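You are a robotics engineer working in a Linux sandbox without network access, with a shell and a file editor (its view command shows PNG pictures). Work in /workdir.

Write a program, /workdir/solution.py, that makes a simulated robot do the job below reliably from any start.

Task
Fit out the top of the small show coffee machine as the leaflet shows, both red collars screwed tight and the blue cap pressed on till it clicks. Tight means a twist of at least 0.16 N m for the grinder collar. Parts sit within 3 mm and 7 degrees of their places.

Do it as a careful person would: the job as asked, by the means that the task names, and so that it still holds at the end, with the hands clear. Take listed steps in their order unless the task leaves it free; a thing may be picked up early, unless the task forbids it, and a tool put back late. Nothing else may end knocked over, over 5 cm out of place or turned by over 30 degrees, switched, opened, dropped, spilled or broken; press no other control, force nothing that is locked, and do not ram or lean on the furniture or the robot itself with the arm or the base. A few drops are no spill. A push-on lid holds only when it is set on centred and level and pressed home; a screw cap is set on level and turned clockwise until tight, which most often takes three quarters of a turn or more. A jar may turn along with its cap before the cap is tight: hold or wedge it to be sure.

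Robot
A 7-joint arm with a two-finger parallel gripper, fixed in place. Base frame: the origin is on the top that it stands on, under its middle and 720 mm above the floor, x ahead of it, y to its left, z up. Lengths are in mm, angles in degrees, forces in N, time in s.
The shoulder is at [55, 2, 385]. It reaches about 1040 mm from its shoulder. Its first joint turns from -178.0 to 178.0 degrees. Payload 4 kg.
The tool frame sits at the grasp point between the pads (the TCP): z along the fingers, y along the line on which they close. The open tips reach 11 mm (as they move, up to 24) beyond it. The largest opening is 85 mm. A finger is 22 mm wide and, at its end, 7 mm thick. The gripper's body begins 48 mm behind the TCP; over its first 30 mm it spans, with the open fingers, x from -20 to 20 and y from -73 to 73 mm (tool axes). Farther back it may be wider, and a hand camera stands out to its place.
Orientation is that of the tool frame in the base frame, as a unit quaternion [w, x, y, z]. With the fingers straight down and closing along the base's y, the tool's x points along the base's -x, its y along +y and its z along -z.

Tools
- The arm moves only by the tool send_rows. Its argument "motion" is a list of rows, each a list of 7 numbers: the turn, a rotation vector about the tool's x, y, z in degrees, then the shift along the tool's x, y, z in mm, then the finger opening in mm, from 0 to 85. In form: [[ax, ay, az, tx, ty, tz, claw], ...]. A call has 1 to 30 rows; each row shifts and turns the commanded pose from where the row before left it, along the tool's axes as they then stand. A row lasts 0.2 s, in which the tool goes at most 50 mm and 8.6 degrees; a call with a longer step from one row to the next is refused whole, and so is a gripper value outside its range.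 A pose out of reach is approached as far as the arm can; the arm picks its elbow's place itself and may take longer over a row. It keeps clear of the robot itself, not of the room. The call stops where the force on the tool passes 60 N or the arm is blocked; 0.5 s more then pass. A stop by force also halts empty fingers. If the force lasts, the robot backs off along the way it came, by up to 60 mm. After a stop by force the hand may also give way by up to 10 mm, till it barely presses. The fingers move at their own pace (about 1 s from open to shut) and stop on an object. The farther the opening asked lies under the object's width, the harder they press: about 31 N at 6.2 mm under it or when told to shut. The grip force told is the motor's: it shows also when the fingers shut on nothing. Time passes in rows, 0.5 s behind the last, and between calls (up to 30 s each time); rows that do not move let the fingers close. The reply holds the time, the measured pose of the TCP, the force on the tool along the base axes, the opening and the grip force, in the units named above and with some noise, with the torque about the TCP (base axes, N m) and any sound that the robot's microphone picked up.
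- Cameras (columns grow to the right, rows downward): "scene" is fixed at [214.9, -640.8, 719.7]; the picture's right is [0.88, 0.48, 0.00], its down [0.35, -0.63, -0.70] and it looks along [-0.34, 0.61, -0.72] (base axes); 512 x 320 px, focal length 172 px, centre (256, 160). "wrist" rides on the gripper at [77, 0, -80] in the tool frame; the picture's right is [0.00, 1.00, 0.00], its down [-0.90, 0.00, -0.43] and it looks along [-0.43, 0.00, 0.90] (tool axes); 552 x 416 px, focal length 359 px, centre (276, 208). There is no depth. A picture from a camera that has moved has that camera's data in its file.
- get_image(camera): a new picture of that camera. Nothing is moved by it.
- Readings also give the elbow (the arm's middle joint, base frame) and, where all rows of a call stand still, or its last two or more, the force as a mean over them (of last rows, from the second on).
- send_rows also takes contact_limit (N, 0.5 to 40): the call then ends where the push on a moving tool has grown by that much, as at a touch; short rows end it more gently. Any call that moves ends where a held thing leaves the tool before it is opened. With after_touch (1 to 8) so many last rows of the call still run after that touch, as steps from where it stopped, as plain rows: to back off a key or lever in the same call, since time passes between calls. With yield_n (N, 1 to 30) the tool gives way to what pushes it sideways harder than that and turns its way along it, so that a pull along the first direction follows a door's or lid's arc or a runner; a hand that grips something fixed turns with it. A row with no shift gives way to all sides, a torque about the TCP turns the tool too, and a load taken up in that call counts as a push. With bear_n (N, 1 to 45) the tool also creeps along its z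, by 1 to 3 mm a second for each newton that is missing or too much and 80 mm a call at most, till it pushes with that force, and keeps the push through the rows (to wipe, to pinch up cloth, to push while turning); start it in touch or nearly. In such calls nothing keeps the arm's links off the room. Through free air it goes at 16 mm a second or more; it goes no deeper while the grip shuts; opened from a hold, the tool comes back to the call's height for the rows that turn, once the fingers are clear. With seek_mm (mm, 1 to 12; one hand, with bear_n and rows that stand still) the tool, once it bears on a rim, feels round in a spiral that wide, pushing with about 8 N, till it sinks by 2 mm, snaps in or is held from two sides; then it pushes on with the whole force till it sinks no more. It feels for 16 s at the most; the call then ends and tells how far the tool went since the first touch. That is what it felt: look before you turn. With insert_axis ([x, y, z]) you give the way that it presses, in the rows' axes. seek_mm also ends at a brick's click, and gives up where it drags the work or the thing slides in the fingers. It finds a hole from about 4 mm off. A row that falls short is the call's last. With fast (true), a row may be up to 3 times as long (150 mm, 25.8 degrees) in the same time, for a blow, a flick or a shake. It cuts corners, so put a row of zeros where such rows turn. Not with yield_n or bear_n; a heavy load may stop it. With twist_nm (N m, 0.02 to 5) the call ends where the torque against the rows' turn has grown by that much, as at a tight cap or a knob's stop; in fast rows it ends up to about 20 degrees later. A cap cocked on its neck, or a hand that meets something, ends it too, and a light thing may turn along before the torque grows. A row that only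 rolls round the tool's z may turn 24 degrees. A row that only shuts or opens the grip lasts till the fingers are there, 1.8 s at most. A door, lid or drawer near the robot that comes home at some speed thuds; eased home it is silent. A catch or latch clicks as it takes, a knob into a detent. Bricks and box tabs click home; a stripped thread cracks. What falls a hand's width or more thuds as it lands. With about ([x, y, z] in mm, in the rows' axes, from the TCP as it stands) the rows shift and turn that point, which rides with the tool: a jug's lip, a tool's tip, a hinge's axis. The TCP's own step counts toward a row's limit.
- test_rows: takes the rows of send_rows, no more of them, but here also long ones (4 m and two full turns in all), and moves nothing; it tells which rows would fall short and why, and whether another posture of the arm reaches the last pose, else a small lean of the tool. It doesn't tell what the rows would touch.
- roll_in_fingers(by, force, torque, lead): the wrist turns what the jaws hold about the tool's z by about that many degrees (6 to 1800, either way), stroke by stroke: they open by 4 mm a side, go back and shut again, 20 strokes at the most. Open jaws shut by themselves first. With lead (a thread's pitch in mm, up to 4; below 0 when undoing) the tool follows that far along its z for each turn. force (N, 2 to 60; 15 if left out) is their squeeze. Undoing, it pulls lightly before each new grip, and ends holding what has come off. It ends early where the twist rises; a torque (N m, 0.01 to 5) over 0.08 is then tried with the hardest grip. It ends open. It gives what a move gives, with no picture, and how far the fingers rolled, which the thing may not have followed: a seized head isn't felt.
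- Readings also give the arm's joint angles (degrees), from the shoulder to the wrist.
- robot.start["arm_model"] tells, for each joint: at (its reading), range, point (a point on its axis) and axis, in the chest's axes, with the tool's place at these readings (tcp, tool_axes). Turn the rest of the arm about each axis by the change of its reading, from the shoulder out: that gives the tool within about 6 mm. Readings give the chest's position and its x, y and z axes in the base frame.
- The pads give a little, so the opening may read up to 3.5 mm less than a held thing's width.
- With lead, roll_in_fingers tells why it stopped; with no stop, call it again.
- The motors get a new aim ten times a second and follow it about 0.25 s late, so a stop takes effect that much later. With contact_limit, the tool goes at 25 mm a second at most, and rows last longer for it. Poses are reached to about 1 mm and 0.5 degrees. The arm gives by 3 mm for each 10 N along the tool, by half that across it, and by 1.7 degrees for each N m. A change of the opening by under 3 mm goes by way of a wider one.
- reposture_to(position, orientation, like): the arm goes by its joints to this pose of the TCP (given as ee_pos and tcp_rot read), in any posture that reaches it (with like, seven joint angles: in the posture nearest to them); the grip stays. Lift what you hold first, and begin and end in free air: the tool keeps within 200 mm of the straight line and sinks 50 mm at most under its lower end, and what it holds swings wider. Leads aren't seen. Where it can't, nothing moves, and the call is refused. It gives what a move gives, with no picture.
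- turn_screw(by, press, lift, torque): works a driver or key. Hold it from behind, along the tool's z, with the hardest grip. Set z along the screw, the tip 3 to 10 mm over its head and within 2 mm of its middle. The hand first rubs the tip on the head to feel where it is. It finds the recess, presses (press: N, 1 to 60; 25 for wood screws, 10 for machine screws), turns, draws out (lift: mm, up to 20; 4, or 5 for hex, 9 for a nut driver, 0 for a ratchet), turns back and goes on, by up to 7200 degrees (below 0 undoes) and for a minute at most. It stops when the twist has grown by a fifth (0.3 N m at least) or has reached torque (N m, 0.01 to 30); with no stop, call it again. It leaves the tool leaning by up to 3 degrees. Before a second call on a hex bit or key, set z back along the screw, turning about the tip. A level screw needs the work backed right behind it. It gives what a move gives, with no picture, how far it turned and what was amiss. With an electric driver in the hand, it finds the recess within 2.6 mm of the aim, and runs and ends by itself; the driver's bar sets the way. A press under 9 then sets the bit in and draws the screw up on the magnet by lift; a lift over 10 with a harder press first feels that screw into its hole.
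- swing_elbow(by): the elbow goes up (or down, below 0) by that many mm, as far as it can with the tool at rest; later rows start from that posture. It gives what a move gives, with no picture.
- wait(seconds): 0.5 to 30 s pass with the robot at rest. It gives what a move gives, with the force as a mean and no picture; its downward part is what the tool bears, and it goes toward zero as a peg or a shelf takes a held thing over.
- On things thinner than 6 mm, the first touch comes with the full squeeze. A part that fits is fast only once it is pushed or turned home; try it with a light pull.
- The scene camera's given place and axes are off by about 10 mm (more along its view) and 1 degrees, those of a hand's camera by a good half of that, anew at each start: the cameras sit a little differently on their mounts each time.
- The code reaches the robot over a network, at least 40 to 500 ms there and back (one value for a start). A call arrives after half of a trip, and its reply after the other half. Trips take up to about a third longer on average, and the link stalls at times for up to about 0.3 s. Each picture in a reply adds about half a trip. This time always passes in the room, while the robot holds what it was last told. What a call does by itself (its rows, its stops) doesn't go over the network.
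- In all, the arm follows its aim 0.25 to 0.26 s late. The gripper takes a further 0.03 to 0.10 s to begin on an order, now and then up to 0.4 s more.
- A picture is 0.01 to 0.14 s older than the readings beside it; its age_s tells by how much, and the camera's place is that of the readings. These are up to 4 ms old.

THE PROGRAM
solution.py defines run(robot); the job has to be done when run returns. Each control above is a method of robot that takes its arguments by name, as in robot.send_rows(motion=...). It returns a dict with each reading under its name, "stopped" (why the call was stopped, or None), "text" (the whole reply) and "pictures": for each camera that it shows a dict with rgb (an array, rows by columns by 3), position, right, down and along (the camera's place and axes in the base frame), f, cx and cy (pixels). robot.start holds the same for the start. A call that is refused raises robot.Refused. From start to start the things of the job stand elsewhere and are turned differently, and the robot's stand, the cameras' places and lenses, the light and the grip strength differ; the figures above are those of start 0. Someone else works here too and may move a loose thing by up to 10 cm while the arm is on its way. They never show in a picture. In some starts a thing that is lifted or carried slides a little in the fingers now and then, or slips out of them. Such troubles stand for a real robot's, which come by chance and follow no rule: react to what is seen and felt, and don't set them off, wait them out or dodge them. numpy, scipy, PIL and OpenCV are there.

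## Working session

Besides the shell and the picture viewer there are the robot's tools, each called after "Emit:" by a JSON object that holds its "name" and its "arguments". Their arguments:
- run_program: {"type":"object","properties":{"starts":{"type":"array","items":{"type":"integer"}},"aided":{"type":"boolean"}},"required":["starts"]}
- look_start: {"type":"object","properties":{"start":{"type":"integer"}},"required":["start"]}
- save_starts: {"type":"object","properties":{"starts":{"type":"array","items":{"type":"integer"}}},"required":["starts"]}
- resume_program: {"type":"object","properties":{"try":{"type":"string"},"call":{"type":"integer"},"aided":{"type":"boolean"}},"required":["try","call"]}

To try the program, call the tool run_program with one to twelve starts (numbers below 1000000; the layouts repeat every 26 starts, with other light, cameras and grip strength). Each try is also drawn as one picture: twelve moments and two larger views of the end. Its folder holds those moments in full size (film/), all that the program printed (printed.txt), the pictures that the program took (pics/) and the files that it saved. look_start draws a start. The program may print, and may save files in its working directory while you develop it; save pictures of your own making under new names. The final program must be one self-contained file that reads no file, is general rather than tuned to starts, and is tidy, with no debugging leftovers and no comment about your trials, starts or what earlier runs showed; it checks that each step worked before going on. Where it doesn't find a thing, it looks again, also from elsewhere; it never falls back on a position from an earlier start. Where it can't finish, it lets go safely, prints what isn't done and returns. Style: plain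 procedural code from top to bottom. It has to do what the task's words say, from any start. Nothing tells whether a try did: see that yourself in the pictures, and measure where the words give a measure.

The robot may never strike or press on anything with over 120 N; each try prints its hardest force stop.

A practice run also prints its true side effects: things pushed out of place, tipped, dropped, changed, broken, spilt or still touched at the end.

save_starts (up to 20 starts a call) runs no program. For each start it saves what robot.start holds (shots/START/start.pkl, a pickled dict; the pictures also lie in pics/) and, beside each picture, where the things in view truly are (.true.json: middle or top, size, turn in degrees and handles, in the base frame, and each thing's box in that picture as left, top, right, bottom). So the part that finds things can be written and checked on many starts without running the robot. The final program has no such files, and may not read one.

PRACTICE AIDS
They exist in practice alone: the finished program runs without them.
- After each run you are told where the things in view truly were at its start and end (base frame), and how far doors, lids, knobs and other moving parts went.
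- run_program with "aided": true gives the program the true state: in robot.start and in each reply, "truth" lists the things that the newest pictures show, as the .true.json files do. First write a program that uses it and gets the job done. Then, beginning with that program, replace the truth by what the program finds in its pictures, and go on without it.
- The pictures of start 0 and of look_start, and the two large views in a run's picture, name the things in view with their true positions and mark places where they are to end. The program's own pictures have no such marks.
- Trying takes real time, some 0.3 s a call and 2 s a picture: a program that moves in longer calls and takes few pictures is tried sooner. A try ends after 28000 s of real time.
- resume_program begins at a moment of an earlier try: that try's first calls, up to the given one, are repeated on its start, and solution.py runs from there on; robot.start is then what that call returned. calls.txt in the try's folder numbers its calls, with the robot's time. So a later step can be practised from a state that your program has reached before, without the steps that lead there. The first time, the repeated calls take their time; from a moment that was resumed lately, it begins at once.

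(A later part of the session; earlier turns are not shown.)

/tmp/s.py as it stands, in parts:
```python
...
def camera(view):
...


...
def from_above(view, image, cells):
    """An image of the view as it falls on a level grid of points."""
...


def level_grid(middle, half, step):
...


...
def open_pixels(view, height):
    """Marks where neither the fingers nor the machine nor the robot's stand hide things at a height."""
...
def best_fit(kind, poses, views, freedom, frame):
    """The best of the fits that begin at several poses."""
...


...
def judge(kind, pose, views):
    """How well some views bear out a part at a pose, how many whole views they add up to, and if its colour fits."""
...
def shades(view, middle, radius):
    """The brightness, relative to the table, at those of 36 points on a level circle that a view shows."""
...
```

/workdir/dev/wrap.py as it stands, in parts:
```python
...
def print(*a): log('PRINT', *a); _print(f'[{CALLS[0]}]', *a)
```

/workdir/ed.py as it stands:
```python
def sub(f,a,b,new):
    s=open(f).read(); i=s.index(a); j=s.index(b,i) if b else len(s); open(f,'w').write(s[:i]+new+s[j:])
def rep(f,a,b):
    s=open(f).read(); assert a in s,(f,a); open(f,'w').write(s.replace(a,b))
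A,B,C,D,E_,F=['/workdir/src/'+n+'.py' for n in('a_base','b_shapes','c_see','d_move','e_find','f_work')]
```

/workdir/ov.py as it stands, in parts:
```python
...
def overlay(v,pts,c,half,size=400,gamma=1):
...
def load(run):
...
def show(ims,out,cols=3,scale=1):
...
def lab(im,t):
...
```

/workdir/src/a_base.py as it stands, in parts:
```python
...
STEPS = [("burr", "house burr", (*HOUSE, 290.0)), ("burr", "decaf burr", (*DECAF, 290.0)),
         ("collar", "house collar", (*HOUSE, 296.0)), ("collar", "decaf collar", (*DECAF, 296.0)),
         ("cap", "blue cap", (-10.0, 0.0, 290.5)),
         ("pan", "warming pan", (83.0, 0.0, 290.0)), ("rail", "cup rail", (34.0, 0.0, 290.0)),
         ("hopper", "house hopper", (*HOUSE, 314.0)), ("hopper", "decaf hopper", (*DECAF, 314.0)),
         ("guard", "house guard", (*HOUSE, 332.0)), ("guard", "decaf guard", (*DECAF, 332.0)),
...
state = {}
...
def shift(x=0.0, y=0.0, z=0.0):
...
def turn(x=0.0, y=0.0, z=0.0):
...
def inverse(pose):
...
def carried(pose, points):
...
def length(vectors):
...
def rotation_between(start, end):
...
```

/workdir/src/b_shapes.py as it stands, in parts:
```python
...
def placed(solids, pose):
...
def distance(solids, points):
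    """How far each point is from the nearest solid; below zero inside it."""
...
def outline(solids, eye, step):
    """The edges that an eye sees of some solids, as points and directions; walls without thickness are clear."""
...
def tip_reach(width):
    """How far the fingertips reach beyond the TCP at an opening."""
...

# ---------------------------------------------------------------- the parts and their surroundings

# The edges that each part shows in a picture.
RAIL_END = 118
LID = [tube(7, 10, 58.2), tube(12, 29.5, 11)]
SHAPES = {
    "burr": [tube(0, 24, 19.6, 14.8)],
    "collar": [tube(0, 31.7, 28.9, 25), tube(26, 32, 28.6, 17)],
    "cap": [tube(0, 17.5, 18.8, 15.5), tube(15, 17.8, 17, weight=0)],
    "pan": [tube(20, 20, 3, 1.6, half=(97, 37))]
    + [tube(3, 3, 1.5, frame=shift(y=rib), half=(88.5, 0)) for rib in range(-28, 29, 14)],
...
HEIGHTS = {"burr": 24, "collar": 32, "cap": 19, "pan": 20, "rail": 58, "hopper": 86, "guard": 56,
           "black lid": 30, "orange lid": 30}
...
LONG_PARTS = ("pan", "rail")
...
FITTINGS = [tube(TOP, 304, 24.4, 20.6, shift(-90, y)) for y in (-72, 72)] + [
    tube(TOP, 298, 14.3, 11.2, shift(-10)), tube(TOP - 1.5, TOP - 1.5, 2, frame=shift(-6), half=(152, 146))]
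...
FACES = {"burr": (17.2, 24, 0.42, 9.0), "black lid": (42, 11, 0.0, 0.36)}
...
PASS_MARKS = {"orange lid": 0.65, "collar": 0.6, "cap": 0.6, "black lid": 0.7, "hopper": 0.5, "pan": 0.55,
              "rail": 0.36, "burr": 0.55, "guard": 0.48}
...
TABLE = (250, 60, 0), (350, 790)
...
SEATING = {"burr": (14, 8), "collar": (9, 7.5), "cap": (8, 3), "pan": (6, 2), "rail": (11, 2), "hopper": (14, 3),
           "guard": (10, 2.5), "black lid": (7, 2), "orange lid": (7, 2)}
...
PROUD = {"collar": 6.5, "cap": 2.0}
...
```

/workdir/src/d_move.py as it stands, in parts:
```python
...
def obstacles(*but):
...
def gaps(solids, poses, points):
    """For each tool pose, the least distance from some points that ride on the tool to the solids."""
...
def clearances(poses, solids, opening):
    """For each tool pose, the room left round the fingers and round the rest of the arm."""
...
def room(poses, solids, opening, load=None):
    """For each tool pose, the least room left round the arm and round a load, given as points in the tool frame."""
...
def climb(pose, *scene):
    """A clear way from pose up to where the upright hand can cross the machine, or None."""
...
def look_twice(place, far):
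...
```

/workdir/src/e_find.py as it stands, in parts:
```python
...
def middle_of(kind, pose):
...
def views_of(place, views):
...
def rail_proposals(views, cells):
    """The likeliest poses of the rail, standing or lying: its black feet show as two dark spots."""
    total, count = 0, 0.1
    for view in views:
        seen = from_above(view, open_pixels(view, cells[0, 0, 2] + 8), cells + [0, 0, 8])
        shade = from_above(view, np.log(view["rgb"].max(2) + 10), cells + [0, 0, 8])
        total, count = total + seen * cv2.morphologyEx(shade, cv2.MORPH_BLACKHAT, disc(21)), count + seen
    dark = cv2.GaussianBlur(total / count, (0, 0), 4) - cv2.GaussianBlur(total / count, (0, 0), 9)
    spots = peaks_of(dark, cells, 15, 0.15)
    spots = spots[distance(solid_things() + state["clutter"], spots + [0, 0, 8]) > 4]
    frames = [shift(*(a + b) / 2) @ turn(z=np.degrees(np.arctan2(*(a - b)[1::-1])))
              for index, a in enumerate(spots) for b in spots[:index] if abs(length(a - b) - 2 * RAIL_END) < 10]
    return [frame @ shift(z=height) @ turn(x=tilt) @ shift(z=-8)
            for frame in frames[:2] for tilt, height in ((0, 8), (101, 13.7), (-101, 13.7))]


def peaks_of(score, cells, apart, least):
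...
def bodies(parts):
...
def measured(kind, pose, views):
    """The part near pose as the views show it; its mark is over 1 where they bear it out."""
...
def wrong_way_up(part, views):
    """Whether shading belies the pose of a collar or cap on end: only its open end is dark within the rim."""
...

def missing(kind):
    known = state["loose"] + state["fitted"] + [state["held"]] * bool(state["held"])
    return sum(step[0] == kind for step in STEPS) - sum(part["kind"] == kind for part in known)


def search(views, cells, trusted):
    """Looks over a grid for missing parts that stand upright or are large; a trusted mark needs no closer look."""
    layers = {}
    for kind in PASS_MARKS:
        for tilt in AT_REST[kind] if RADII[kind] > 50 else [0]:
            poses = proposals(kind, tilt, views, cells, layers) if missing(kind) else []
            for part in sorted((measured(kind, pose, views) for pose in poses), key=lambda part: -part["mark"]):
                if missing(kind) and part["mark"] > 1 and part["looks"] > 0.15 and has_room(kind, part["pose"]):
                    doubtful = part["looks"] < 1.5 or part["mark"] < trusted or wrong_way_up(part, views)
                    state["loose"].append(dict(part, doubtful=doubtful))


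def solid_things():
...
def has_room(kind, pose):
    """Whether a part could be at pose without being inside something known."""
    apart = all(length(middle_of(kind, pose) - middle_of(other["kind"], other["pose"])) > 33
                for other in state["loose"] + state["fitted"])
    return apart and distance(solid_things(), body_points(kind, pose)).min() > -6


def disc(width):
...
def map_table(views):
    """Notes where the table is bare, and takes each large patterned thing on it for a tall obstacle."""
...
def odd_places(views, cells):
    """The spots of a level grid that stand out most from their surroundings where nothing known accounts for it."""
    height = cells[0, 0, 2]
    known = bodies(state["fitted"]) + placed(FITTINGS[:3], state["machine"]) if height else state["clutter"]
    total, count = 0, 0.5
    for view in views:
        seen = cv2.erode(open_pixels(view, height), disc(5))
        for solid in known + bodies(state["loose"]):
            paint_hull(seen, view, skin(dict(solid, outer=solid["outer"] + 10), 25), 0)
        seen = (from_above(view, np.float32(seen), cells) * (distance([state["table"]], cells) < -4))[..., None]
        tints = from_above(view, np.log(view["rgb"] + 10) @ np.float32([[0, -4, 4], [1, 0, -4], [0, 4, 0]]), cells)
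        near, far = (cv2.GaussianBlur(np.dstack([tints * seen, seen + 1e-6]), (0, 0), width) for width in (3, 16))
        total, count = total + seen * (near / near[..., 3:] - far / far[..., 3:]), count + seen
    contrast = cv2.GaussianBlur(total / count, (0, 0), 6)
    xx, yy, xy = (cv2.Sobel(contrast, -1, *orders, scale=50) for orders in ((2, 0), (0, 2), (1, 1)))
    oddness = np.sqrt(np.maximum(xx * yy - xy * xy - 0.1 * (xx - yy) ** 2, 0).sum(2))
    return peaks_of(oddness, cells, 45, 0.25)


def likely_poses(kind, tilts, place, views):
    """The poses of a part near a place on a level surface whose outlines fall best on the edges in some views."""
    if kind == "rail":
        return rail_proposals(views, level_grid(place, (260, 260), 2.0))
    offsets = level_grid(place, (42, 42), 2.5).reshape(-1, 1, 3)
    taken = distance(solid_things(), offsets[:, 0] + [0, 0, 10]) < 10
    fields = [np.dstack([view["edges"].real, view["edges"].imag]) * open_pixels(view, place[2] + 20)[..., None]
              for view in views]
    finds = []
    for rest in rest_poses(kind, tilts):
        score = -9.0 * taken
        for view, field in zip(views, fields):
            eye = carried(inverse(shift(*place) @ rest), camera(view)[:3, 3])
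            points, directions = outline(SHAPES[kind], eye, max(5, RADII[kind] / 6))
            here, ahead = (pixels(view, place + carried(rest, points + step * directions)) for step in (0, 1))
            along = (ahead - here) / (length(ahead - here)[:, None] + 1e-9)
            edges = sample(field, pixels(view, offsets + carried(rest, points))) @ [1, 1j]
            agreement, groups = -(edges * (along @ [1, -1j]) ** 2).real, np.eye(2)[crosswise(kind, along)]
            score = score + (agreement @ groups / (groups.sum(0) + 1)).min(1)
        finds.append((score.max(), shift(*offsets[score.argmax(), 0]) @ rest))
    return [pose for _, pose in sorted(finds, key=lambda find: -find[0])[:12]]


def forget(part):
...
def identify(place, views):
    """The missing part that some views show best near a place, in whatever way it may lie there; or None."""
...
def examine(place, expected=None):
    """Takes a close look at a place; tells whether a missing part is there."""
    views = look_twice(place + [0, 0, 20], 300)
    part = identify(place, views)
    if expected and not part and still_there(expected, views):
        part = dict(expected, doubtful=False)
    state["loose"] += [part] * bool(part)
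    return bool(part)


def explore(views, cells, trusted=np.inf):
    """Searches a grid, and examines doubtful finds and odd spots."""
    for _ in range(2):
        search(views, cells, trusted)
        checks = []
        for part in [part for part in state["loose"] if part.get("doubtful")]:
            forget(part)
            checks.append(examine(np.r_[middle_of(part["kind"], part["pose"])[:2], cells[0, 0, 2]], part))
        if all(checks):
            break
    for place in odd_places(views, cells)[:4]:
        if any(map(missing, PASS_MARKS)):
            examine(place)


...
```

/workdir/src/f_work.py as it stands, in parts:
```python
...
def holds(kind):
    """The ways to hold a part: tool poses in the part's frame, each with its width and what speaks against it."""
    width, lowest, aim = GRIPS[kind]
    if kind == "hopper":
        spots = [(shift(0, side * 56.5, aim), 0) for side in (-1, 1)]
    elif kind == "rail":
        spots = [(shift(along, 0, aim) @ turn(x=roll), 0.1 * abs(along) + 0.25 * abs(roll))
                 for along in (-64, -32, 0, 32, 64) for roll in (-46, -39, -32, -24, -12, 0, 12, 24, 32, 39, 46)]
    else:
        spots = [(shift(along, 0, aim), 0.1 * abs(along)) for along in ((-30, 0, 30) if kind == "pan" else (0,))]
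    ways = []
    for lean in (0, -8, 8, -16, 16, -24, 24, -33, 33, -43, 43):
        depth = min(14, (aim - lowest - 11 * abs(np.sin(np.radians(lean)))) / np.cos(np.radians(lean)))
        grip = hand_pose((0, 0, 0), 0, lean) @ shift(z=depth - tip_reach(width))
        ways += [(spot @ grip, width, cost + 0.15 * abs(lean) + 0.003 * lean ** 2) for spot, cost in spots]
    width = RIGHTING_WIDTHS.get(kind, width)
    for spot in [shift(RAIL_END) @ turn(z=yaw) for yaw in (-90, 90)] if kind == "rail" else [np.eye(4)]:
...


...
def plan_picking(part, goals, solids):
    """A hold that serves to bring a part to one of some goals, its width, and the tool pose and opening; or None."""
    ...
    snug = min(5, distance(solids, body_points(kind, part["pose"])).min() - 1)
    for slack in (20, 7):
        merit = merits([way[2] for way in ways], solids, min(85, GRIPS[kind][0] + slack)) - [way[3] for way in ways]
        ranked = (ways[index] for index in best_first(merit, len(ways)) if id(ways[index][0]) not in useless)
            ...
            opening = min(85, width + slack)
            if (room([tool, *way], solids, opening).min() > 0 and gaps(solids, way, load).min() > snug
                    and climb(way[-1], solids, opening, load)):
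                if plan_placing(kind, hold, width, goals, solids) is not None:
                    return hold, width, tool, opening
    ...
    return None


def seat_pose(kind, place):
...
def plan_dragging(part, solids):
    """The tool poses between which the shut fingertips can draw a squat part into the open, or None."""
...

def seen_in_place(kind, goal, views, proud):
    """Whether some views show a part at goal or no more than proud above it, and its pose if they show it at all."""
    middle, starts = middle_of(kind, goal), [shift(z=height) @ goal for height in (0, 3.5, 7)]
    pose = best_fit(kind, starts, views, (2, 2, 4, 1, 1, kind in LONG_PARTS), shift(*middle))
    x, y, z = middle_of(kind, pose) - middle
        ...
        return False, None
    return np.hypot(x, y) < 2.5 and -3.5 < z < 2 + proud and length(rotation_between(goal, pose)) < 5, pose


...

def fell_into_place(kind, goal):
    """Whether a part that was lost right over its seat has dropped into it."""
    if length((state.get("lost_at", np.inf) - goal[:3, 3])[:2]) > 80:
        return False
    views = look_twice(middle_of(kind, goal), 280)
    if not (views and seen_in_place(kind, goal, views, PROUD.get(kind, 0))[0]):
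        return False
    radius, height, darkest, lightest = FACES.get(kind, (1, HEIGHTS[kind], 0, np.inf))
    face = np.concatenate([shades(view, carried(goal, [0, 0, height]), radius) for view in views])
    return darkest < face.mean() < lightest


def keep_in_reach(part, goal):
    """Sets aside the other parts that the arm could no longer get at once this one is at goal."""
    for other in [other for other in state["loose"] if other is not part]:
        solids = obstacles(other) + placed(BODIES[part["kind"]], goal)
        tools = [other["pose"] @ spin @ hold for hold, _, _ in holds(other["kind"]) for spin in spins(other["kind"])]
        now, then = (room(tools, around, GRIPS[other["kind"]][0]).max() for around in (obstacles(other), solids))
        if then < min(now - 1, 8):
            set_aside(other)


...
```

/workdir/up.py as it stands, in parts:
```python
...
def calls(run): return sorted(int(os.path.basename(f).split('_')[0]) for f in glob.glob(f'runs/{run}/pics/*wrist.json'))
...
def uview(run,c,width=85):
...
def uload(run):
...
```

```bash
cd /workdir && export OMP_NUM_THREADS=1 OPENBLAS_NUM_THREADS=1 && cat ov.py && python3 up.py pics/a.png 4 0.8 038_start1005:236,240 038_start1007:265,269,274,279 038_start1010:335,339 && python3 -c "
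from up import *
for r in ('1005','1007','1010'): print(r,[c for c in calls('038_start'+r) if c>220][:40])"
```

```text
import pickle,glob,sys,time
exec(''.join(open(f).read() for f in sorted(glob.glob('/workdir/src/*.py'))))
from data import *; from sheet import sheet
np.set_printoptions(precision=2,suppress=True,linewidth=200)
def true_pose(t): return shift(t['centre'][0],t['centre'][1],t['foot_top_z'][0])@turn(z=t['yaw'])
def overlay(v,pts,c,half,size=400,gamma=1):
    u=pixels(v,np.array(c,float)); h=half*v['lens'][0,0]/carried(inverse(camera(v)),c)[2]; sc=size/2/h
    im=cv2.warpAffine((255*(v['rgb']/255.)**gamma).astype('uint8'),np.array([[1/sc,0,u[0]-h],[0,1/sc,u[1]-h]]),(size,size),flags=cv2.INTER_CUBIC|cv2.WARP_INVERSE_MAP)
    for q in (pixels(v,pts)-u+h)*sc:
        if np.abs(q).max()<5000: cv2.circle(im,(int(round(q[0])),int(round(q[1]))),1,(0,255,0),-1)
    return im
state['white']=np.array([200.,195,185]); cv2.setNumThreads(1)
def load(run):
    d=pickle.load(open(f'/workdir/runs/{run}/views.pkl','rb')); state.update(d['state']); return d['views']
def full(v):
    if 'rgb' not in v:
        v['rgb']=cv2.imdecode(v['png'],1).astype('f4'); v['edges']=edge_field(v['rgb']); v['masks']={}
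    return v
def show(ims,out,cols=3,scale=1):
    ims=[cv2.resize(np.uint8(i),None,fx=scale,fy=scale,interpolation=cv2.INTER_AREA) for i in ims]; ims+=[0*ims[0]]*(-len(ims)%cols)
    cv2.imwrite(out,np.vstack([np.hstack(ims[k:k+cols]) for k in range(0,len(ims),cols)])[...,::-1])
def lab(im,t):
    im=np.ascontiguousarray(np.uint8(im)); cv2.putText(im,str(t),(4,18),0,.6,(255,255,0),2); return im
1005 [224, 226, 236, 240, 249, 255, 258, 261, 264, 266, 268, 272, 275, 280, 288, 295, 302, 309, 313, 316, 319, 322, 325, 328, 332, 335, 340, 348, 354, 365, 372, 375, 381, 387, 392, 397, 404, 411, 417, 424]
1007 [222, 229, 243, 248, 252, 255, 265, 269, 274, 279, 281, 285, 288, 302, 308, 311, 315, 317, 320, 322, 329, 332, 335, 342, 348, 351, 355, 357, 360, 362, 369, 372, 374, 380, 383, 385]
1010 [225, 237, 242, 249, 254, 260, 265, 271, 275, 278, 282, 287, 290, 292, 302, 308, 312, 318, 320, 329, 335, 339, 345, 350, 357, 362, 368, 374, 381, 385, 388, 393, 399, 401, 408, 414, 421, 424, 427, 434]
```

View /workdir/pics/a.png

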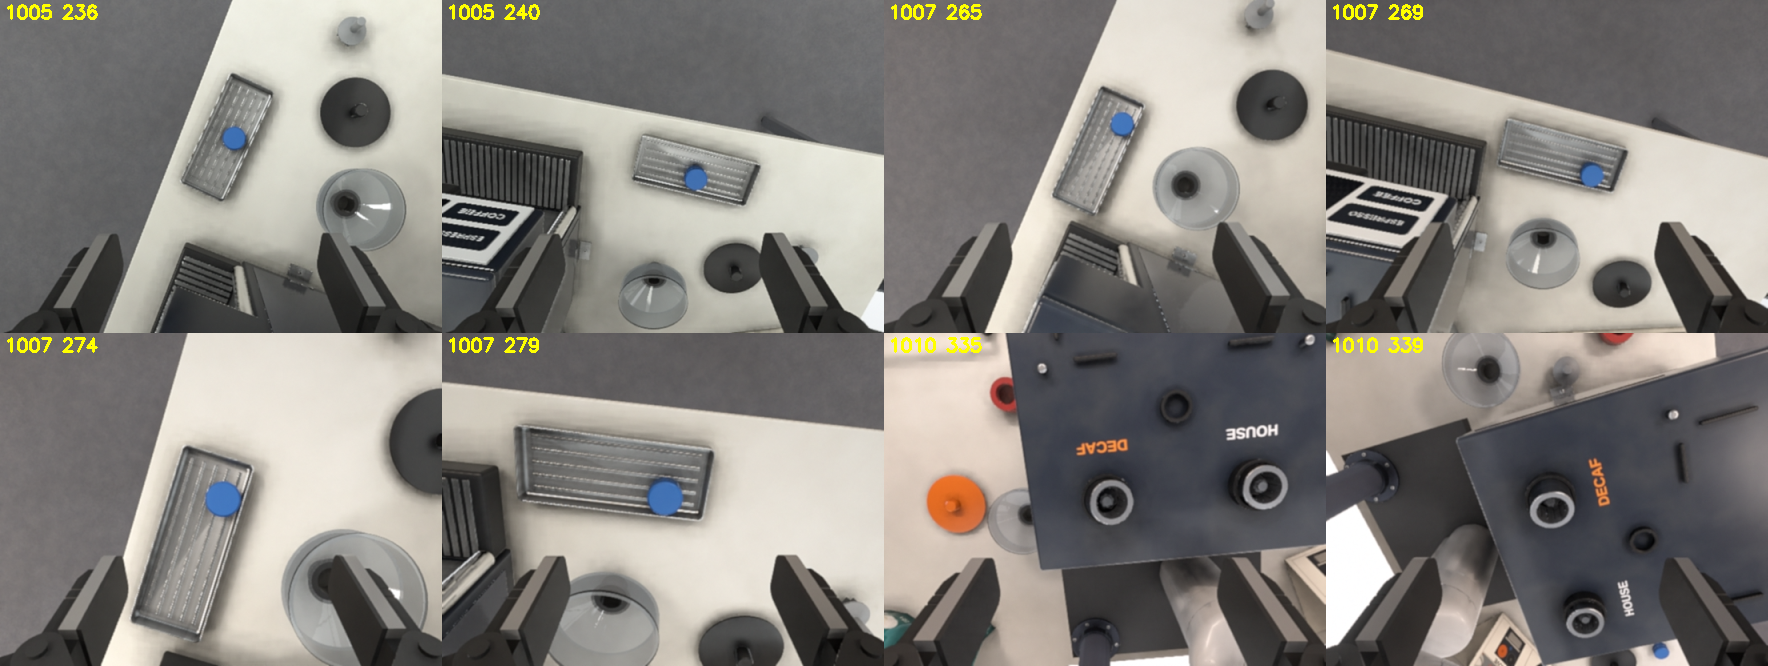

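```bash
cd /workdir && export OMP_NUM_THREADS=1 OPENBLAS_NUM_THREADS=1 && cat > t_d.py <<'EOF'
from up import *
r='038_start1010'
views=uload(r); cells=level_grid(*TABLE,2.0)
map_table(views)
print('clutter',[(c['frame'][:2,3],c['outer']) for c in state['clutter']])
ym,L=pickle.load(open('layouts.pkl','rb'))[1010%26]
print([(t['name'],t['centre'],t['yaw']) for t in L if 'rail' in t['name']])
search(views,cells,1.15)
print([(p['kind'],p['pose'][:2,3].round(),round(p['mark'],2),p['doubtful']) for p in state['loose']])
P=rail_proposals(views,cells)
for p in P:
    m=measured('rail',p,views); print(p[:3,3],m['pose'][:3,3],m['mark'],m['looks'],has_room('rail',m['pose']))
total, count = 0, 0.1
for view in views:
    seen = from_above(view, open_pixels(view, cells[0, 0, 2] + 8), cells + [0, 0, 8])
    shade = from_above(view, np.log(view["rgb"].max(2) + 10), cells + [0, 0, 8])
    total, count = total + seen * cv2.morphologyEx(shade, cv2.MORPH_BLACKHAT, disc(21)), count + seen
dark = cv2.GaussianBlur(total / count, (0, 0), 4) - cv2.GaussianBlur(total / count, (0, 0), 9)
spots = peaks_of(dark, cells, 15, 0.05)
for s in spots:
    if length(s-[524,432,0])<170: print(s,dark[tuple(((s-cells[0,0])[:2]/2).round().astype(int))])
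V=views_of(np.array([524,432,0.]),views)
show([lab(v['rgb'],v['call']) for v in V],'pics/a.png',3,0.9)
EOF
python3 t_d.py
```

```text
clutter [(array([ -69.87, -530.  ]), np.float32(228.90234)), (array([ -70.35, -512.  ]), np.float32(225.32715)), (array([ -71.21, -490.  ]), np.float32(218.90234)), (array([ -72.39, -466.  ]), np.float32(210.11475)), (array([ -72.53, -564.  ]), np.float32(209.04498)), (array([ -75.33, -600.  ]), np.float32(188.14575)), (array([ -76.24, -622.  ]), np.float32(181.35815)), (array([ -76.83, -642.  ]), np.float32(176.96436)), (array([ -59.04, -420.  ]), np.float32(175.35817)), (array([ -77.3, -660. ]), np.float32(173.42017)), (array([ -77.78, -678.  ]), np.float32(169.87598)), (array([ -78.25, -696.  ]), np.float32(166.33179)), (array([ -78.73, -714.  ]), np.float32(162.7876)), (array([   6.19, -552.  ]), np.float32(154.7256)), (array([ -34.65, -372.  ]), np.float32(133.48218)), (array([  59.7, -572. ]), np.float32(106.26358)), (array([ -15.69, -326.  ]), np.float32(95.87598)), (array([  -4.69, -292.  ]), np.float32(73.52559)), (array([  97.27, -596.  ]), np.float32(73.1814)), (array([-100.,  458.]), np.float32(76.0)), (array([-100.,  582.]), np.float32(74.73179)), (array([-100.,  484.]), np.float32(65.119385)), (array([-100.,  556.]), np.float32(64.33179)), (array([-78., 594.]), np.float32(64.0)), (array([-100.,  502.]), np.float32(61.575195)), (array([-100.,  538.]), np.float32(60.787598)), (array([-100.,  520.]), np.float32(58.3938)), (array([-60., 602.]), np.float32(58.362797)), (array([-42., 616.]), np.float32(49.937992)), (array([ 487.68, -236.  ]), np.float32(91.15039)), (array([ 503.08, -200.  ]), np.float32(86.69459)), (array([ 495.08, -218.  ]), np.float32(86.69458)), (array([ 492.02, -262.  ]), np.float32(78.78139)), (array([ 444.19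, -240.  ]), np.float32(65.119385)), (array([ 515.49, -162.  ]), np.float32(59.93799)), (array([ 487.44, -296.  ]), np.float32(59.52559)), (array([ 418.85, -242.  ]), np.float32(55.13179)), (array([ 484.42, -318.  ]), np.float32(51.937992)), (array([ 394.16, -244.  ]), np.float32(50.0)), (array([ 550., -198.]), np.float32(48.79999)), (array([ 481.89, -340.  ]), np.float32(48.0)), (array([ 241.52, -272.  ]), np.float32(45.181393)), (array([ 523.46, -134.  ]), np.float32(44.787598)), (array([ 373.3, -252. ]), np.float32(43.575195)), (array([ 475.3, -358. ]), np.float32(43.575195)), (array([ 470.5, -378. ]), np.float32(37.556595)), (array([ 460.34, -438.  ]), np.float32(36.3938)), (array([ 578.02, -198.  ]), np.float32(33.968998)), (array([ 463.75, -410.  ]), np.float32(32.0)), (array([ 595.48, -198.  ]), np.float32(30.0)), (array([ 336.63, -256.  ]), np.float32(23.599998)), (array([ 274.62, -268.  ]), np.float32(23.5752)), (array([514., 472.]), np.float32(72.793785)), (array([524., 482.]), np.float32(72.793785)), (array([514., 440.]), np.float32(55.937992)), (array([514., 344.]), np.float32(55.54419)), (array([524., 514.]), np.float32(55.13179)), (array([556., 484.]), np.float32(55.13179)), (array([514., 362.]), np.float32(51.544193)), (array([514., 420.]), np.float32(50.362793)), (array([396., 286.]), np.float32(49.937992)), (array([578., 484.]), np.float32(48.362793)), (array([514., 380.]), np.float32(48.0)), (array([514., 402.]), np.float32(47.181396)), (array([596., 484.]), np.float32(46.0)), (array([472., 474.]), np.float32(45.544193)), (array([376., 278.]), np.float32(42.756596)), (array([450., 474.]), np.float32(38.362797)), (array([418., 476.]), np.float32(37.181396)), (array([484., 326.]), np.float32(36.0)), (array([424., 300.]), np.float32(34.0)), (array([462., 316.]),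 np.float32(27.5752)), (array([444., 308.]), np.float32(27.175198))]
[('cup rail', [524.0, 432.0, 29.0], 89.0)]
[('orange lid', array([204., 427.]), np.float64(1.48), False), ('collar', array([ 392., -242.]), np.float64(1.65), np.False_), ('collar', array([398., 288.]), np.float64(1.63), np.False_), ('cap', array([ 369., -447.]), np.float64(1.75), np.False_), ('black lid', array([ 247., -460.]), np.float64(1.34), False), ('hopper', array([ 247., -274.]), np.float64(1.55), False), ('hopper', array([171., 278.]), np.float64(1.48), False), ('pan', array([ 484., -204.]), np.float64(1.51), False), ('burr', array([425., 475.]), np.float64(1.47), False), ('burr', array([ 460., -438.]), np.float64(1.23), False), ('guard', array([ 478., -361.]), np.float64(1.4), False), ('guard', array([300., 242.]), np.float64(1.19), False)]
[518. 310.   0.] 0.49400145167706566
[522. 552.   0.] 0.45729623776596173
[430. 476.   0.] 0.43193002379059875
```

View /workdir/pics/a.png

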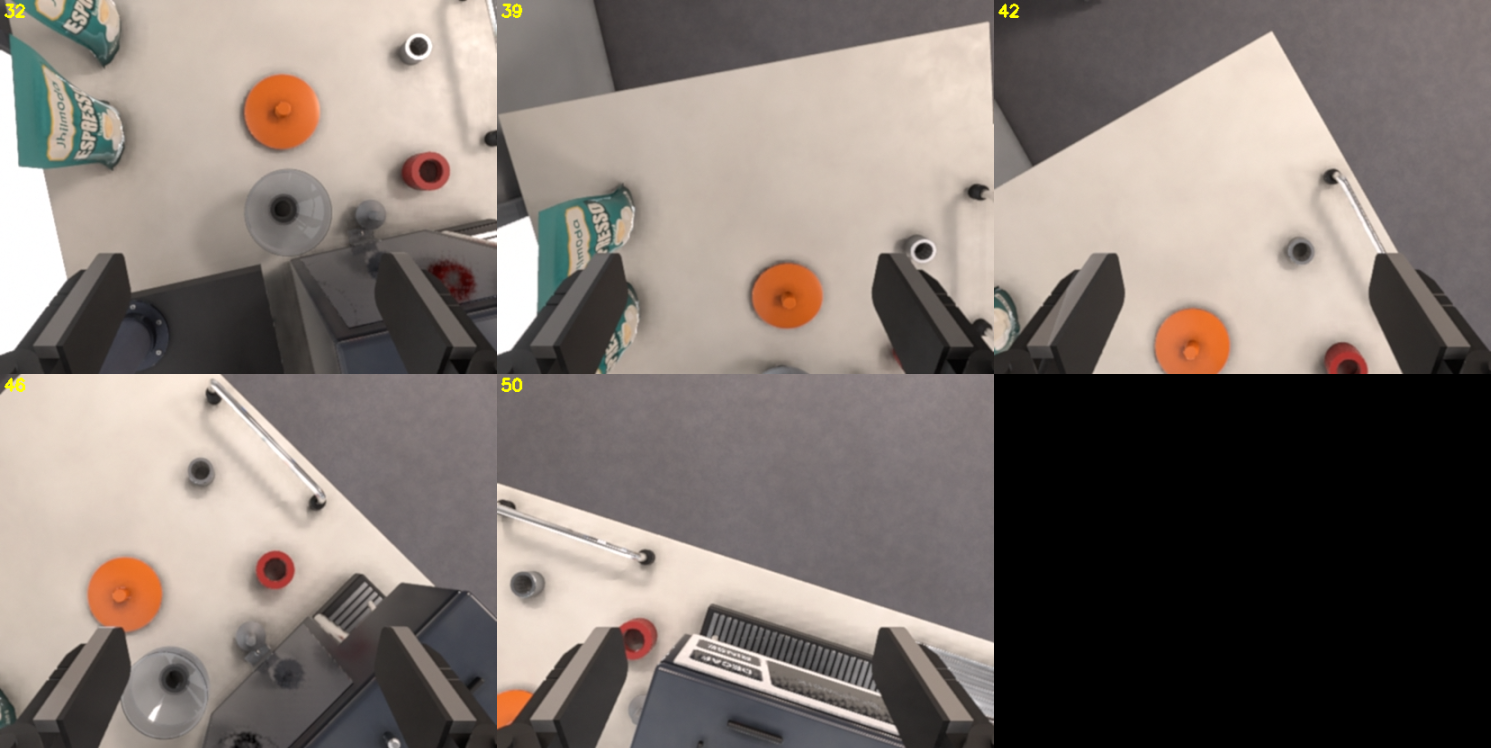

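```bash
cd /workdir && export OMP_NUM_THREADS=1 OPENBLAS_NUM_THREADS=1 && python3 - <<'EOF'
from ed import *
rep(E_,'''    spots = spots[distance(solid_things() + state["clutter"], spots + [0, 0, 8]) > 4]
''','''    spots = spots[distance(solid_things(), spots + [0, 0, 8]) > 4]
    spots = spots[np.argsort(distance(state["clutter"], spots + [0, 0, 8]) < 4, kind="stable")]
''')
rep(E_,'for frame in frames[:2] for tilt','for frame in frames[:3] for tilt')
rep(E_,'''                for other in state["loose"] + state["fitted"])
    return apart''','''                for other in state["loose"] + state["fitted"] if other["kind"] not in LONG_PARTS)
    return apart''')
EOF
cat > t_a.py <<'EOF'
from up import *
def prep(r):
    views=uload(r); cells=level_grid(*TABLE,2.0)
    map_table(views); search(views,cells,1.15); map_table(views); search(views,cells,1.15)
    print(r,'missing',[k for k in PASS_MARKS if missing(k)])
    return views
if __name__=='__main__':
  prep('038_start1010')
  for r,cs in(('038_start1007',(274,279)),('038_start1007',(265,269)),('038_start1005',(236,240)),('038_start1005',(249,255))):
    prep(r); forget(next(p for p in state['loose'] if p['kind']=='cap'))
    V=[uview(r,c) for c in cs]
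    pan=next(p for p in state['loose'] if p['kind']=='pan')
    search(V,level_grid(pan['pose'][:3,3],(200,200),2.),np.inf)
    if missing('cap'): print('no cap'); continue
    p=state['loose'].pop(); print(cs,p['pose'][:3,3],p['mark'],'in pan',carried(inverse(pan['pose']),p['pose'][:3,3]))
    p=identify(p['pose'][:3,3],V)
    if not p: print('not identified'); continue
    print('  id',p['kind'],p['pose'][:3,3],p['pose'][2,2],p['mark'])
    for fr in((5,5,5,0,0,0),(5,5,5,3,3,0)):
        pose=best_fit('cap',[shift(z=h)@p['pose'] for h in(4,10)],V,fr,shift(*middle_of('cap',p['pose'])))
        print('  ref',pose[:3,3],np.degrees(np.arccos(min(1,pose[2,2]))),judge('cap',pose,V)[0]/.6)
EOF
python3 t_a.py
```

```text
038_start1010 missing []
038_start1007 missing []
(274, 279) [ 468.31 -271.86    0.  ] 1.1979310913164658 in pan [-55.77  16.15   0.  ]
not identified
038_start1007 missing []
(265, 269) [ 468.78 -272.95    0.  ] 1.2419572099006397 in pan [-56.84  15.64   0.  ]
not identified
038_start1005 missing []
(236, 240) [ 471.74 -284.34    0.  ] 1.3257390695507671 in pan [-3.63 10.4   0.  ]
not identified
038_start1005 missing []
no cap
```

```bash
cd /workdir && export OMP_NUM_THREADS=1 OPENBLAS_NUM_THREADS=1 && python3 - <<'EOF'
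from ed import *
rep(E_,'offsets[:, 0] + [0, 0, 10]) < 10','offsets[:, 0] + [0, 0, 13]) < 10')
EOF
python3 t_a.py
```

```text
038_start1010 missing []
038_start1007 missing []
(274, 279) [ 468.31 -271.86    0.  ] 1.1979310913164658 in pan [-55.77  16.15   0.  ]
  id cap [ 468.31 -271.86    0.  ] 1.0 1.2300318559157342
  ref [ 469.49 -271.64    4.67] 0.0 1.1870576040239145
  ref [ 469.39 -271.84    4.23] 0.6247765577406722 1.2097486595262608
038_start1007 missing []
(265, 269) [ 468.78 -272.95    0.  ] 1.2419572099006397 in pan [-56.84  15.64   0.  ]
  id cap [ 468.93 -272.94    0.  ] 1.0 1.260598046307003
  ref [ 469.3  -272.58    1.98] 0.0 1.218973859778882
  ref [ 469.23 -272.23    2.39] 1.7000269726901616 1.1909179711421378
038_start1005 missing []
(236, 240) [ 471.74 -284.34    0.  ] 1.3257390695507671 in pan [-3.63 10.4   0.  ]
  id cap [ 471.71 -284.39    0.  ] 1.0 1.3294619446193778
  ref [ 472.08 -284.02    2.11] 0.0 1.3404904146280392
  ref [ 472.05 -283.94    2.21] 0.13192253319260383 1.2533000863874333
038_start1005 missing []
no cap
```

```bash
cd /workdir && export OMP_NUM_THREADS=1 OPENBLAS_NUM_THREADS=1 && python3 - <<'EOF'
from ed import *
rep(B,'''RAIL_END = 118
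''','''RAIL_END, PAN_FLOOR = 118, 4.5
''')
rep(E_,'''def missing(kind):''','''def in_pan(part):
    pans = bodies(other for other in state["loose"] + state["fitted"] if other["kind"] == "pan")
    return distance([dict(solid, high=40) for solid in pans], middle_of(part["kind"], part["pose"])) < 0


def missing(kind):''')
rep(E_,'''                    doubtful = part["looks"] < 1.5 or part["mark"] < trusted or wrong_way_up(part, views)
                    state["loose"].append(dict(part, doubtful=doubtful))''','''                    plain = part["looks"] > 1.5 and part["mark"] > trusted
                    state["loose"].append(dict(part, doubtful=not plain or in_pan(part) or wrong_way_up(part, views)))''')
rep(E_,'''        part = dict(expected, doubtful=False)
''','''        part = dict(expected, doubtful=False)
    if part and in_pan(part):
        part = measured(part["kind"], shift(z=PAN_FLOOR) @ part["pose"], views)
''')
rep(E_,'''    known = bodies(state["fitted"]) + placed(FITTINGS[:3], state["machine"]) if height else state["clutter"]
''','''    known = bodies(part for part in state["loose"] + state["fitted"] * bool(height) if part["kind"] != "pan")
    known += placed(FITTINGS[:3], state["machine"]) if height else state["clutter"]
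''')
rep(E_,'''for solid in known + bodies(state["loose"]):''','''for solid in known:''')
rep(E_,'odd_places(views, cells)[:4]','odd_places(views, cells)[:6]')
# nothing between the fingers
rep(F,'''            if (room([tool, *way], solids, opening).min() > 0 and gaps(solids, way, load).min() > snug
                    and climb(way[-1], solids, opening, load)):''','''            if (room([tool, *way], solids, opening).min() > 0 and gaps(solids, way, load).min() > snug
                    and gaps(solids, tool[None], finger_sweep(width, opening)) > 0.5
                    and climb(way[-1], solids, opening, load)):''')
rep(B,'''

# ---------------------------------------------------------------- the parts and their surroundings''','''

def finger_sweep(width, opening):
    """Closely spaced points on the way that the fingertips take as they shut."""
    return np.array([(x, side * y, tip_reach(width)) for x in np.arange(-11, 12, 2) for side in (-1, 1)
                     for y in np.arange(width / 2, opening / 2 + 8, 1.5)])


# ---------------------------------------------------------------- the parts and their surroundings''')
# shallow holds
rep(F,'''        ways += [(spot @ grip, width, cost + 0.15 * abs(lean) + 0.003 * lean ** 2) for spot, cost in spots]
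''','''        ways += [(spot @ grip @ shift(z=-short), width, cost + 0.15 * abs(lean) + 0.003 * lean ** 2 + 3 * short)
                 for spot, cost in spots for short in ((0, 6) if abs(lean) < 20 and len(spots) == 1 else (0,))]
''')
# seated test
rep(F,'''    middle, starts = middle_of(kind, goal), [shift(z=height) @ goal for height in (0, 3.5, 7)]
''','''    middle, starts = middle_of(kind, goal), [shift(z=height) @ goal for height in heights]
''')
rep(F,'def seen_in_place(kind, goal, views, proud):','def seen_in_place(kind, goal, views, proud, heights=(0, 3.5, 7)):')
rep(F,'''    return np.hypot(x, y) < 2.5 and -3.5 < z < 2 + proud and length(rotation_between(goal, pose)) < 5, pose
''','''    # The height of a long part shows less clearly than that of a round one.
    blur = 3.5 * (kind in LONG_PARTS)
    level = length(rotation_between(goal, pose)) < 5
    return level and np.hypot(x, y) < 2.5 and -3.5 - blur < z < 2 + blur + proud, pose
''')
sub(F,'def fell_into_place','def keep_in_reach','''def fell_into_place(kind, goal):
    """Whether a part that was lost right over its seat has dropped into it; one that stuck halfway counts as loose."""
    if length((state.get("lost_at", np.inf) - goal[:3, 3])[:2]) > 80:
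        return False
    views = look_twice(middle_of(kind, goal), 280)
    heights = np.arange(0, SEATING[kind][0] + 1, 3.5)
    right, pose = seen_in_place(kind, goal, views, PROUD.get(kind, 0), heights) if views else (False, None)
    if pose is None:
        return False
    radius, height, darkest, lightest = FACES.get(kind, (1, HEIGHTS[kind], 0, np.inf))
    face = np.concatenate([shades(view, carried(pose, [0, 0, height]), radius) for view in views])
    if not darkest < face.mean() < lightest:
        return False
    if not right and judge(kind, pose, views)[0] > PASS_MARKS[kind]:
        state["loose"].append({"kind": kind, "pose": pose})
        del state["lost_at"]
    return right


''')
EOF
cat > t_b.py <<'EOF'
from t_a import *
import ov
G=ov.__dict__
r='038_start1010'; prep(r)
state['loose']=[p for p in state['loose'] if p['kind']!='burr']
goals=[seat_pose(k,p) for k,n,p in STEPS]
state['fitted']=[dict(kind='burr',pose=goals[0])]
V=[uview(r,c) for c in(335,339)]
G['look_twice']=lambda *a:V
state['lost_at']=goals[1][:3,3]
print(fell_into_place('burr',goals[1])); p=state['loose'][-1]; print(p['kind'],(p['pose']-goals[1])[:3,3],rotation_between(goals[1],p['pose']),judge('burr',p['pose'],V))
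t=time.time(); pl=plan_picking(p,[goals[1]],obstacles(p)); print(pl and (pl[0][:3,2:].T,pl[3]),time.time()-t)
for h in(2.5,4,7):
    p['pose']=shift(z=h)@goals[1]@turn(3); pl=plan_picking(p,[goals[1]],obstacles(p)); print(h,pl and (pl[0][:3,2:].T.ravel(),pl[3]))
for r,cs,c0 in(('038_start1007',(274,279),(265,269)),('038_start1005',(236,240),(236,240))):
    prep(r); forget(next(p for p in state['loose'] if p['kind']=='cap')); state['loose']=[p for p in state['loose'] if p['kind'] not in('burr','collar')]
    goals=[seat_pose(k,p) for k,n,p in STEPS]
    state['fitted']=[dict(kind=STEPS[i][0],pose=goals[i]) for i in range(4)]
    V=[uview(r,c) for c in cs]; V0=[uview(r,c) for c in c0]
    pan=next(p for p in state['loose'] if p['kind']=='pan')
    cells=level_grid(pan['pose'][:3,3],(260,260),2.)
    print('odd',odd_places(V0,cells))
    explore(V0,cells); p=state['loose'][-1]; print(p['kind'],p['pose'][:3,3],p['mark'])
    for q in(p['pose'],pan['pose']@shift(77,17,4.5),pan['pose']@shift(60,17,4.5),pan['pose']@shift(77,0,4.5)):
        p['pose']=q
        t=time.time(); pl=plan_picking(p,[goals[4]],obstacles(p)); print(pl and ((inverse(pan['pose'])@pl[2])[:3,1:].T.ravel(),pl[3],np.ravel(clearances([pl[2]],obstacles(p),pl[3]))),time.time()-t)
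        if not pl: d=plan_dragging(p,obstacles(p)); print('   drag',d and [carried(inverse(pan['pose']),x[:3,3]) for x in d])
EOF
python3 t_b.py
```

```text
038_start1010 missing []
False
guard [  63.39  120.21 -290.  ] [ 0.    0.   -0.16] (np.float64(-0.06277968206929523), np.float64(1.0), np.True_)
(array([[-0.41, -0.  , -0.91],
       [ 6.97,  0.  , 63.65]]), 34) 0.2712087631225586
2.5 (array([ 0.  , -0.  , -1.  ,  0.  ,  0.  , 61.28]), 34)
4 (array([ 0.  , -0.  , -1.  ,  0.  ,  0.  , 61.28]), 34)
7 (array([ 0.  , -0.  , -1.  ,  0.  ,  0.  , 61.28]), 34)
038_start1007 missing []
odd [[ 466.43 -274.7     0.  ]
 [ 516.43 -126.7     0.  ]]
cap [ 469.44 -271.63    4.5 ] 1.1382965707228276
(array([ -0.99,   0.14,   0.  ,  -0.  ,   0.  ,  -1.  , -55.5 ,  15.03,  30.18]), 57.8, array([ 2.94, 27.94])) 0.3154621124267578
None 1.4035420417785645
   drag [array([73.78,  9.01, 42.69]), array([-21.84, -20.28,  42.69])]
(array([-1.  ,  0.  ,  0.  , -0.  ,  0.28, -0.96, 60.  , 12.46, 32.34]), 57.8, array([0.1 , 8.35])) 0.77777099609375
(array([ 0.  ,  1.  ,  0.  ,  0.14,  0.  , -0.99, 74.89,  0.  , 31.49]), 57.8, array([ 0.1 , 17.25])) 0.41056227684020996
038_start1005 missing []
odd [[ 470.35 -285.36    0.  ]
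 [ 502.35 -379.36    0.  ]
 [ 444.35 -377.36    0.  ]
 [ 516.35 -193.36    0.  ]
 [ 450.35 -189.36    0.  ]]
cap [ 472.38 -283.68    4.5 ] 1.2612781219102234
(array([-0.99,  0.11,  0.  , -0.  ,  0.  , -1.  , -2.94,  9.8 , 30.18]), 57.8, array([ 8.94, 28.61])) 0.26371002197265625
None 2.0460879802703857
   drag [array([77.  , 17.  , 40.34]), array([-17.78, -14.9 ,  40.34])]
(array([-1.  ,  0.  ,  0.  , -0.  ,  0.  , -1.  , 60.  , 17.  , 30.18]), 57.8, array([ 0.1 , 27.94])) 0.6579158306121826
(array([ 0.  ,  1.  ,  0.  ,  0.  ,  0.  , -1.  , 77.  ,  0.  , 30.18]), 57.8, array([ 0.1 , 27.94])) 0.8233976364135742
```

```bash
cd /workdir && export OMP_NUM_THREADS=1 OPENBLAS_NUM_THREADS=1 && python3 - <<'EOF'
from ed import *
rep(F,'    for slack in (20, 7):\n','    for slack, spare in ((20, 2.5), (12, 1.5), (7, 0)):\n')
rep(F,'solids, opening).min() > 0 and gaps(solids, way, load)','solids, opening).min() > spare and gaps(solids, way, load)')
EOF
cat > t_b2.py <<'EOF'
from t_a import *
r='038_start1010'; prep(r)
goals=[seat_pose(k,p) for k,n,p in STEPS]
V=[uview(r,c) for c in(335,339)]
ims=[]
for g in goals[:2]:
  for h in (0,3.5,7,10.5,14):
    ok,pose=seen_in_place('burr',g,V,0,[h])
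    if pose is None: print(h,None); continue
    print(h,ok,(pose-g)[:3,3],rotation_between(g,pose),judge('burr',pose,V)[0],[shades(v,carried(pose,[0,0,24]),17.2).mean() for v in V])
  ok,pose=seen_in_place('burr',g,V,0,(0,3.5,7,10.5,14))
  for v in V: ims.append(overlay(v,carried(pose,outline(SHAPES['burr'],carried(inverse(pose),camera(v)[:3,3]),3)[0]),middle_of('burr',g),45,400,.7))
show(ims,'pics/a.png',4)
EOF
python3 t_b2.py
```

```text
038_start1010 missing []
0 True [-0.32  0.26  0.18] [-0.75  0.45 -0.  ] 0.8478832648343373 [np.float32(0.73294985), np.float32(0.69222015)]
3.5 True [-0.24  0.36  0.24] [-0.19 -0.14 -0.  ] 0.814335688444012 [np.float32(0.733814), np.float32(0.6924679)]
7 False [-0.81 -1.77  4.52] [-0.1   0.44 -0.  ] 0.5078153009908587 [np.float32(0.45254025), np.float32(0.39493433)]
10.5 False [-0.36 -0.13  8.29] [0.66 0.16 0.  ] 0.4045428258891461 [np.float32(0.42176363), np.float32(0.3743286)]
14 None
0 False [0.74 2.14 2.56] [ 1.39 -0.05 -0.  ] 0.4740498763937017 [np.float32(0.3676263), np.float32(0.33505338)]
3.5 False [0.84 2.03 3.09] [ 1.2  -0.58  0.  ] 0.4629171468341866 [np.float32(0.36800322), np.float32(0.34017193)]
7 False [ 0.91  1.97 13.93] [ 1.45  0.53 -0.  ] 0.5273095133918808 [np.float32(0.36820337), np.float32(0.60047877)]
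10.5 False [ 0.83  2.08 14.25] [1.34 0.71 0.  ] 0.5256472463619057 [np.float32(0.36501318), np.float32(0.5977044)]
14 False [ 0.86  2.   14.08] [ 1.41  0.65 -0.  ] 0.5037839588351551 [np.float32(0.3669566), np.float32(0.6000718)]
```

View /workdir/pics/a.png

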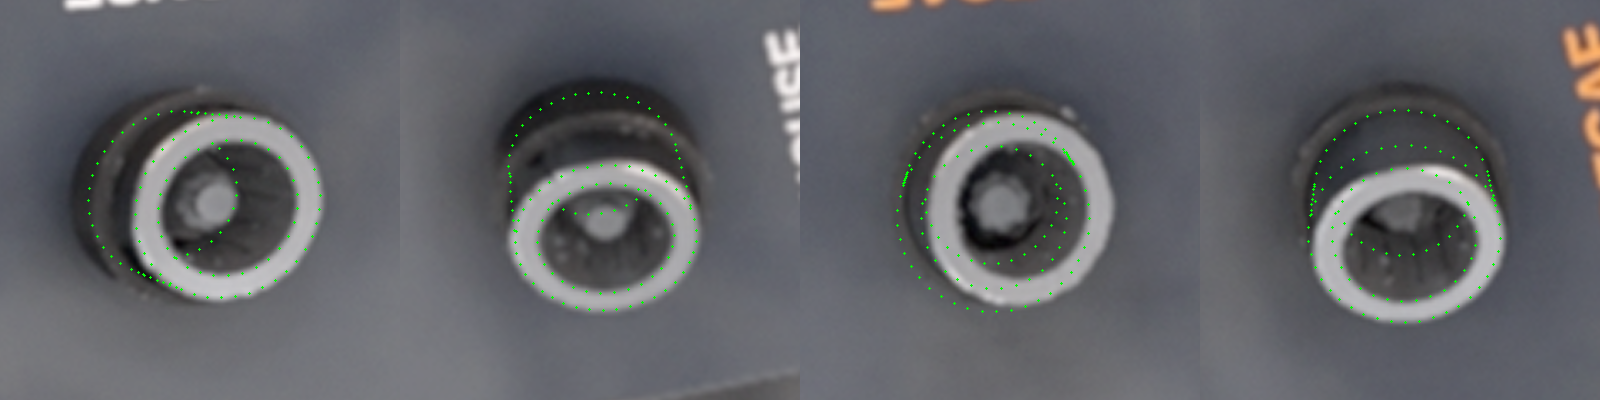

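```bash
cd /workdir && export OMP_NUM_THREADS=1 OPENBLAS_NUM_THREADS=1 && python3 - <<'EOF'
from ed import *
rep(F,'for height in heights]','for height in (0, 3.5, 7)]')
rep(F,'def seen_in_place(kind, goal, views, proud, heights=(0, 3.5, 7)):','def seen_in_place(kind, goal, views, proud):')
sub(F,'def fell_into_place','def keep_in_reach','''def fell_into_place(kind, goal):
    """Whether a part that was lost right over its seat has dropped into it; one that stuck halfway counts as loose."""
    middle = middle_of(kind, goal)
    views = look_twice(middle, 280) if length((state.get("lost_at", np.inf) - middle)[:2]) < 80 else []
    if not views:
        return False
    right, pose = seen_in_place(kind, goal, views, PROUD.get(kind, 0))
    if not right:
        starts = [shift(x, y, z) @ goal for x in (-5, 0, 5) for y in (-5, 0, 5) for z in (3, 8, 13)]
        pose = best_fit(kind, starts, views, (4, 4, 4, 4, 4, 2 * (kind in LONG_PARTS)), shift(*middle))
    radius, height, darkest, lightest = FACES.get(kind, (1, HEIGHTS[kind], 0, np.inf))
    face = np.concatenate([shades(view, carried(pose, [0, 0, height]), radius) for view in views])
    if not darkest < face.mean() < lightest:
        return False
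    part = measured(kind, pose, views)
    if not right and part["mark"] > 1:
        state["loose"].append(part)
        del state["lost_at"]
    return right


''')
EOF
cat > t_b2.py <<'EOF'
from t_a import *
import ov
G=ov.__dict__
r='038_start1010'; prep(r)
state['loose']=[p for p in state['loose'] if p['kind']!='burr']
goals=[seat_pose(k,p) for k,n,p in STEPS]
state['fitted']=[dict(kind='burr',pose=goals[0])]
ims=[]
for cs in((335,339),(345,350)):
    V=[uview(r,c) for c in cs]
    G['look_twice']=lambda *a:V
    state['lost_at']=goals[1][:3,3]; t=time.time()
    print(fell_into_place('burr',goals[1]),time.time()-t); p=state['loose'].pop(); print(p['kind'],(p['pose']-goals[1])[:3,3],rotation_between(goals[1],p['pose']),p['mark'])
    pose=p['pose']
    for v in V: ims.append(overlay(v,carried(pose,outline(SHAPES['burr'],carried(inverse(pose),camera(v)[:3,3]),3)[0]),middle_of('burr',goals[1]),45,400,.7))
    t=time.time(); pl=plan_picking(p,[goals[1]],obstacles(p)); print(pl and (pl[0][:3,2:].T.ravel(),pl[3]),time.time()-t)
for h in(2.5,4,7):
    p['pose']=shift(z=h)@goals[1]@turn(3); pl=plan_picking(p,[goals[1]],obstacles(p)); print(h,pl and (pl[0][:3,2:].T.ravel(),pl[3]))
show(ims,'pics/a.png',4)
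EOF
python3 t_b2.py
```

```text
038_start1010 missing []
False 0.9615464210510254
burr [-1.85 -4.72 11.59] [-2.12  8.44 -4.86] 1.3749234361933846
(array([ 0.  , -0.  , -1.  ,  0.  ,  0.  , 31.46]), 59.6) 0.20336103439331055
False 0.8519728183746338
burr [-2.82 -2.63 11.84] [ 6.22 12.66 -0.08] 1.3446025088559121
(array([ 0.  , -0.  , -1.  ,  0.  ,  0.  , 31.46]), 59.6) 0.21958637237548828
2.5 (array([ 0.  , -0.  , -1.  ,  0.  ,  0.  , 37.46]), 46.6)
4 None
7 (array([ 0.  , -0.  , -1.  ,  0.  ,  0.  , 31.46]), 59.6)
```

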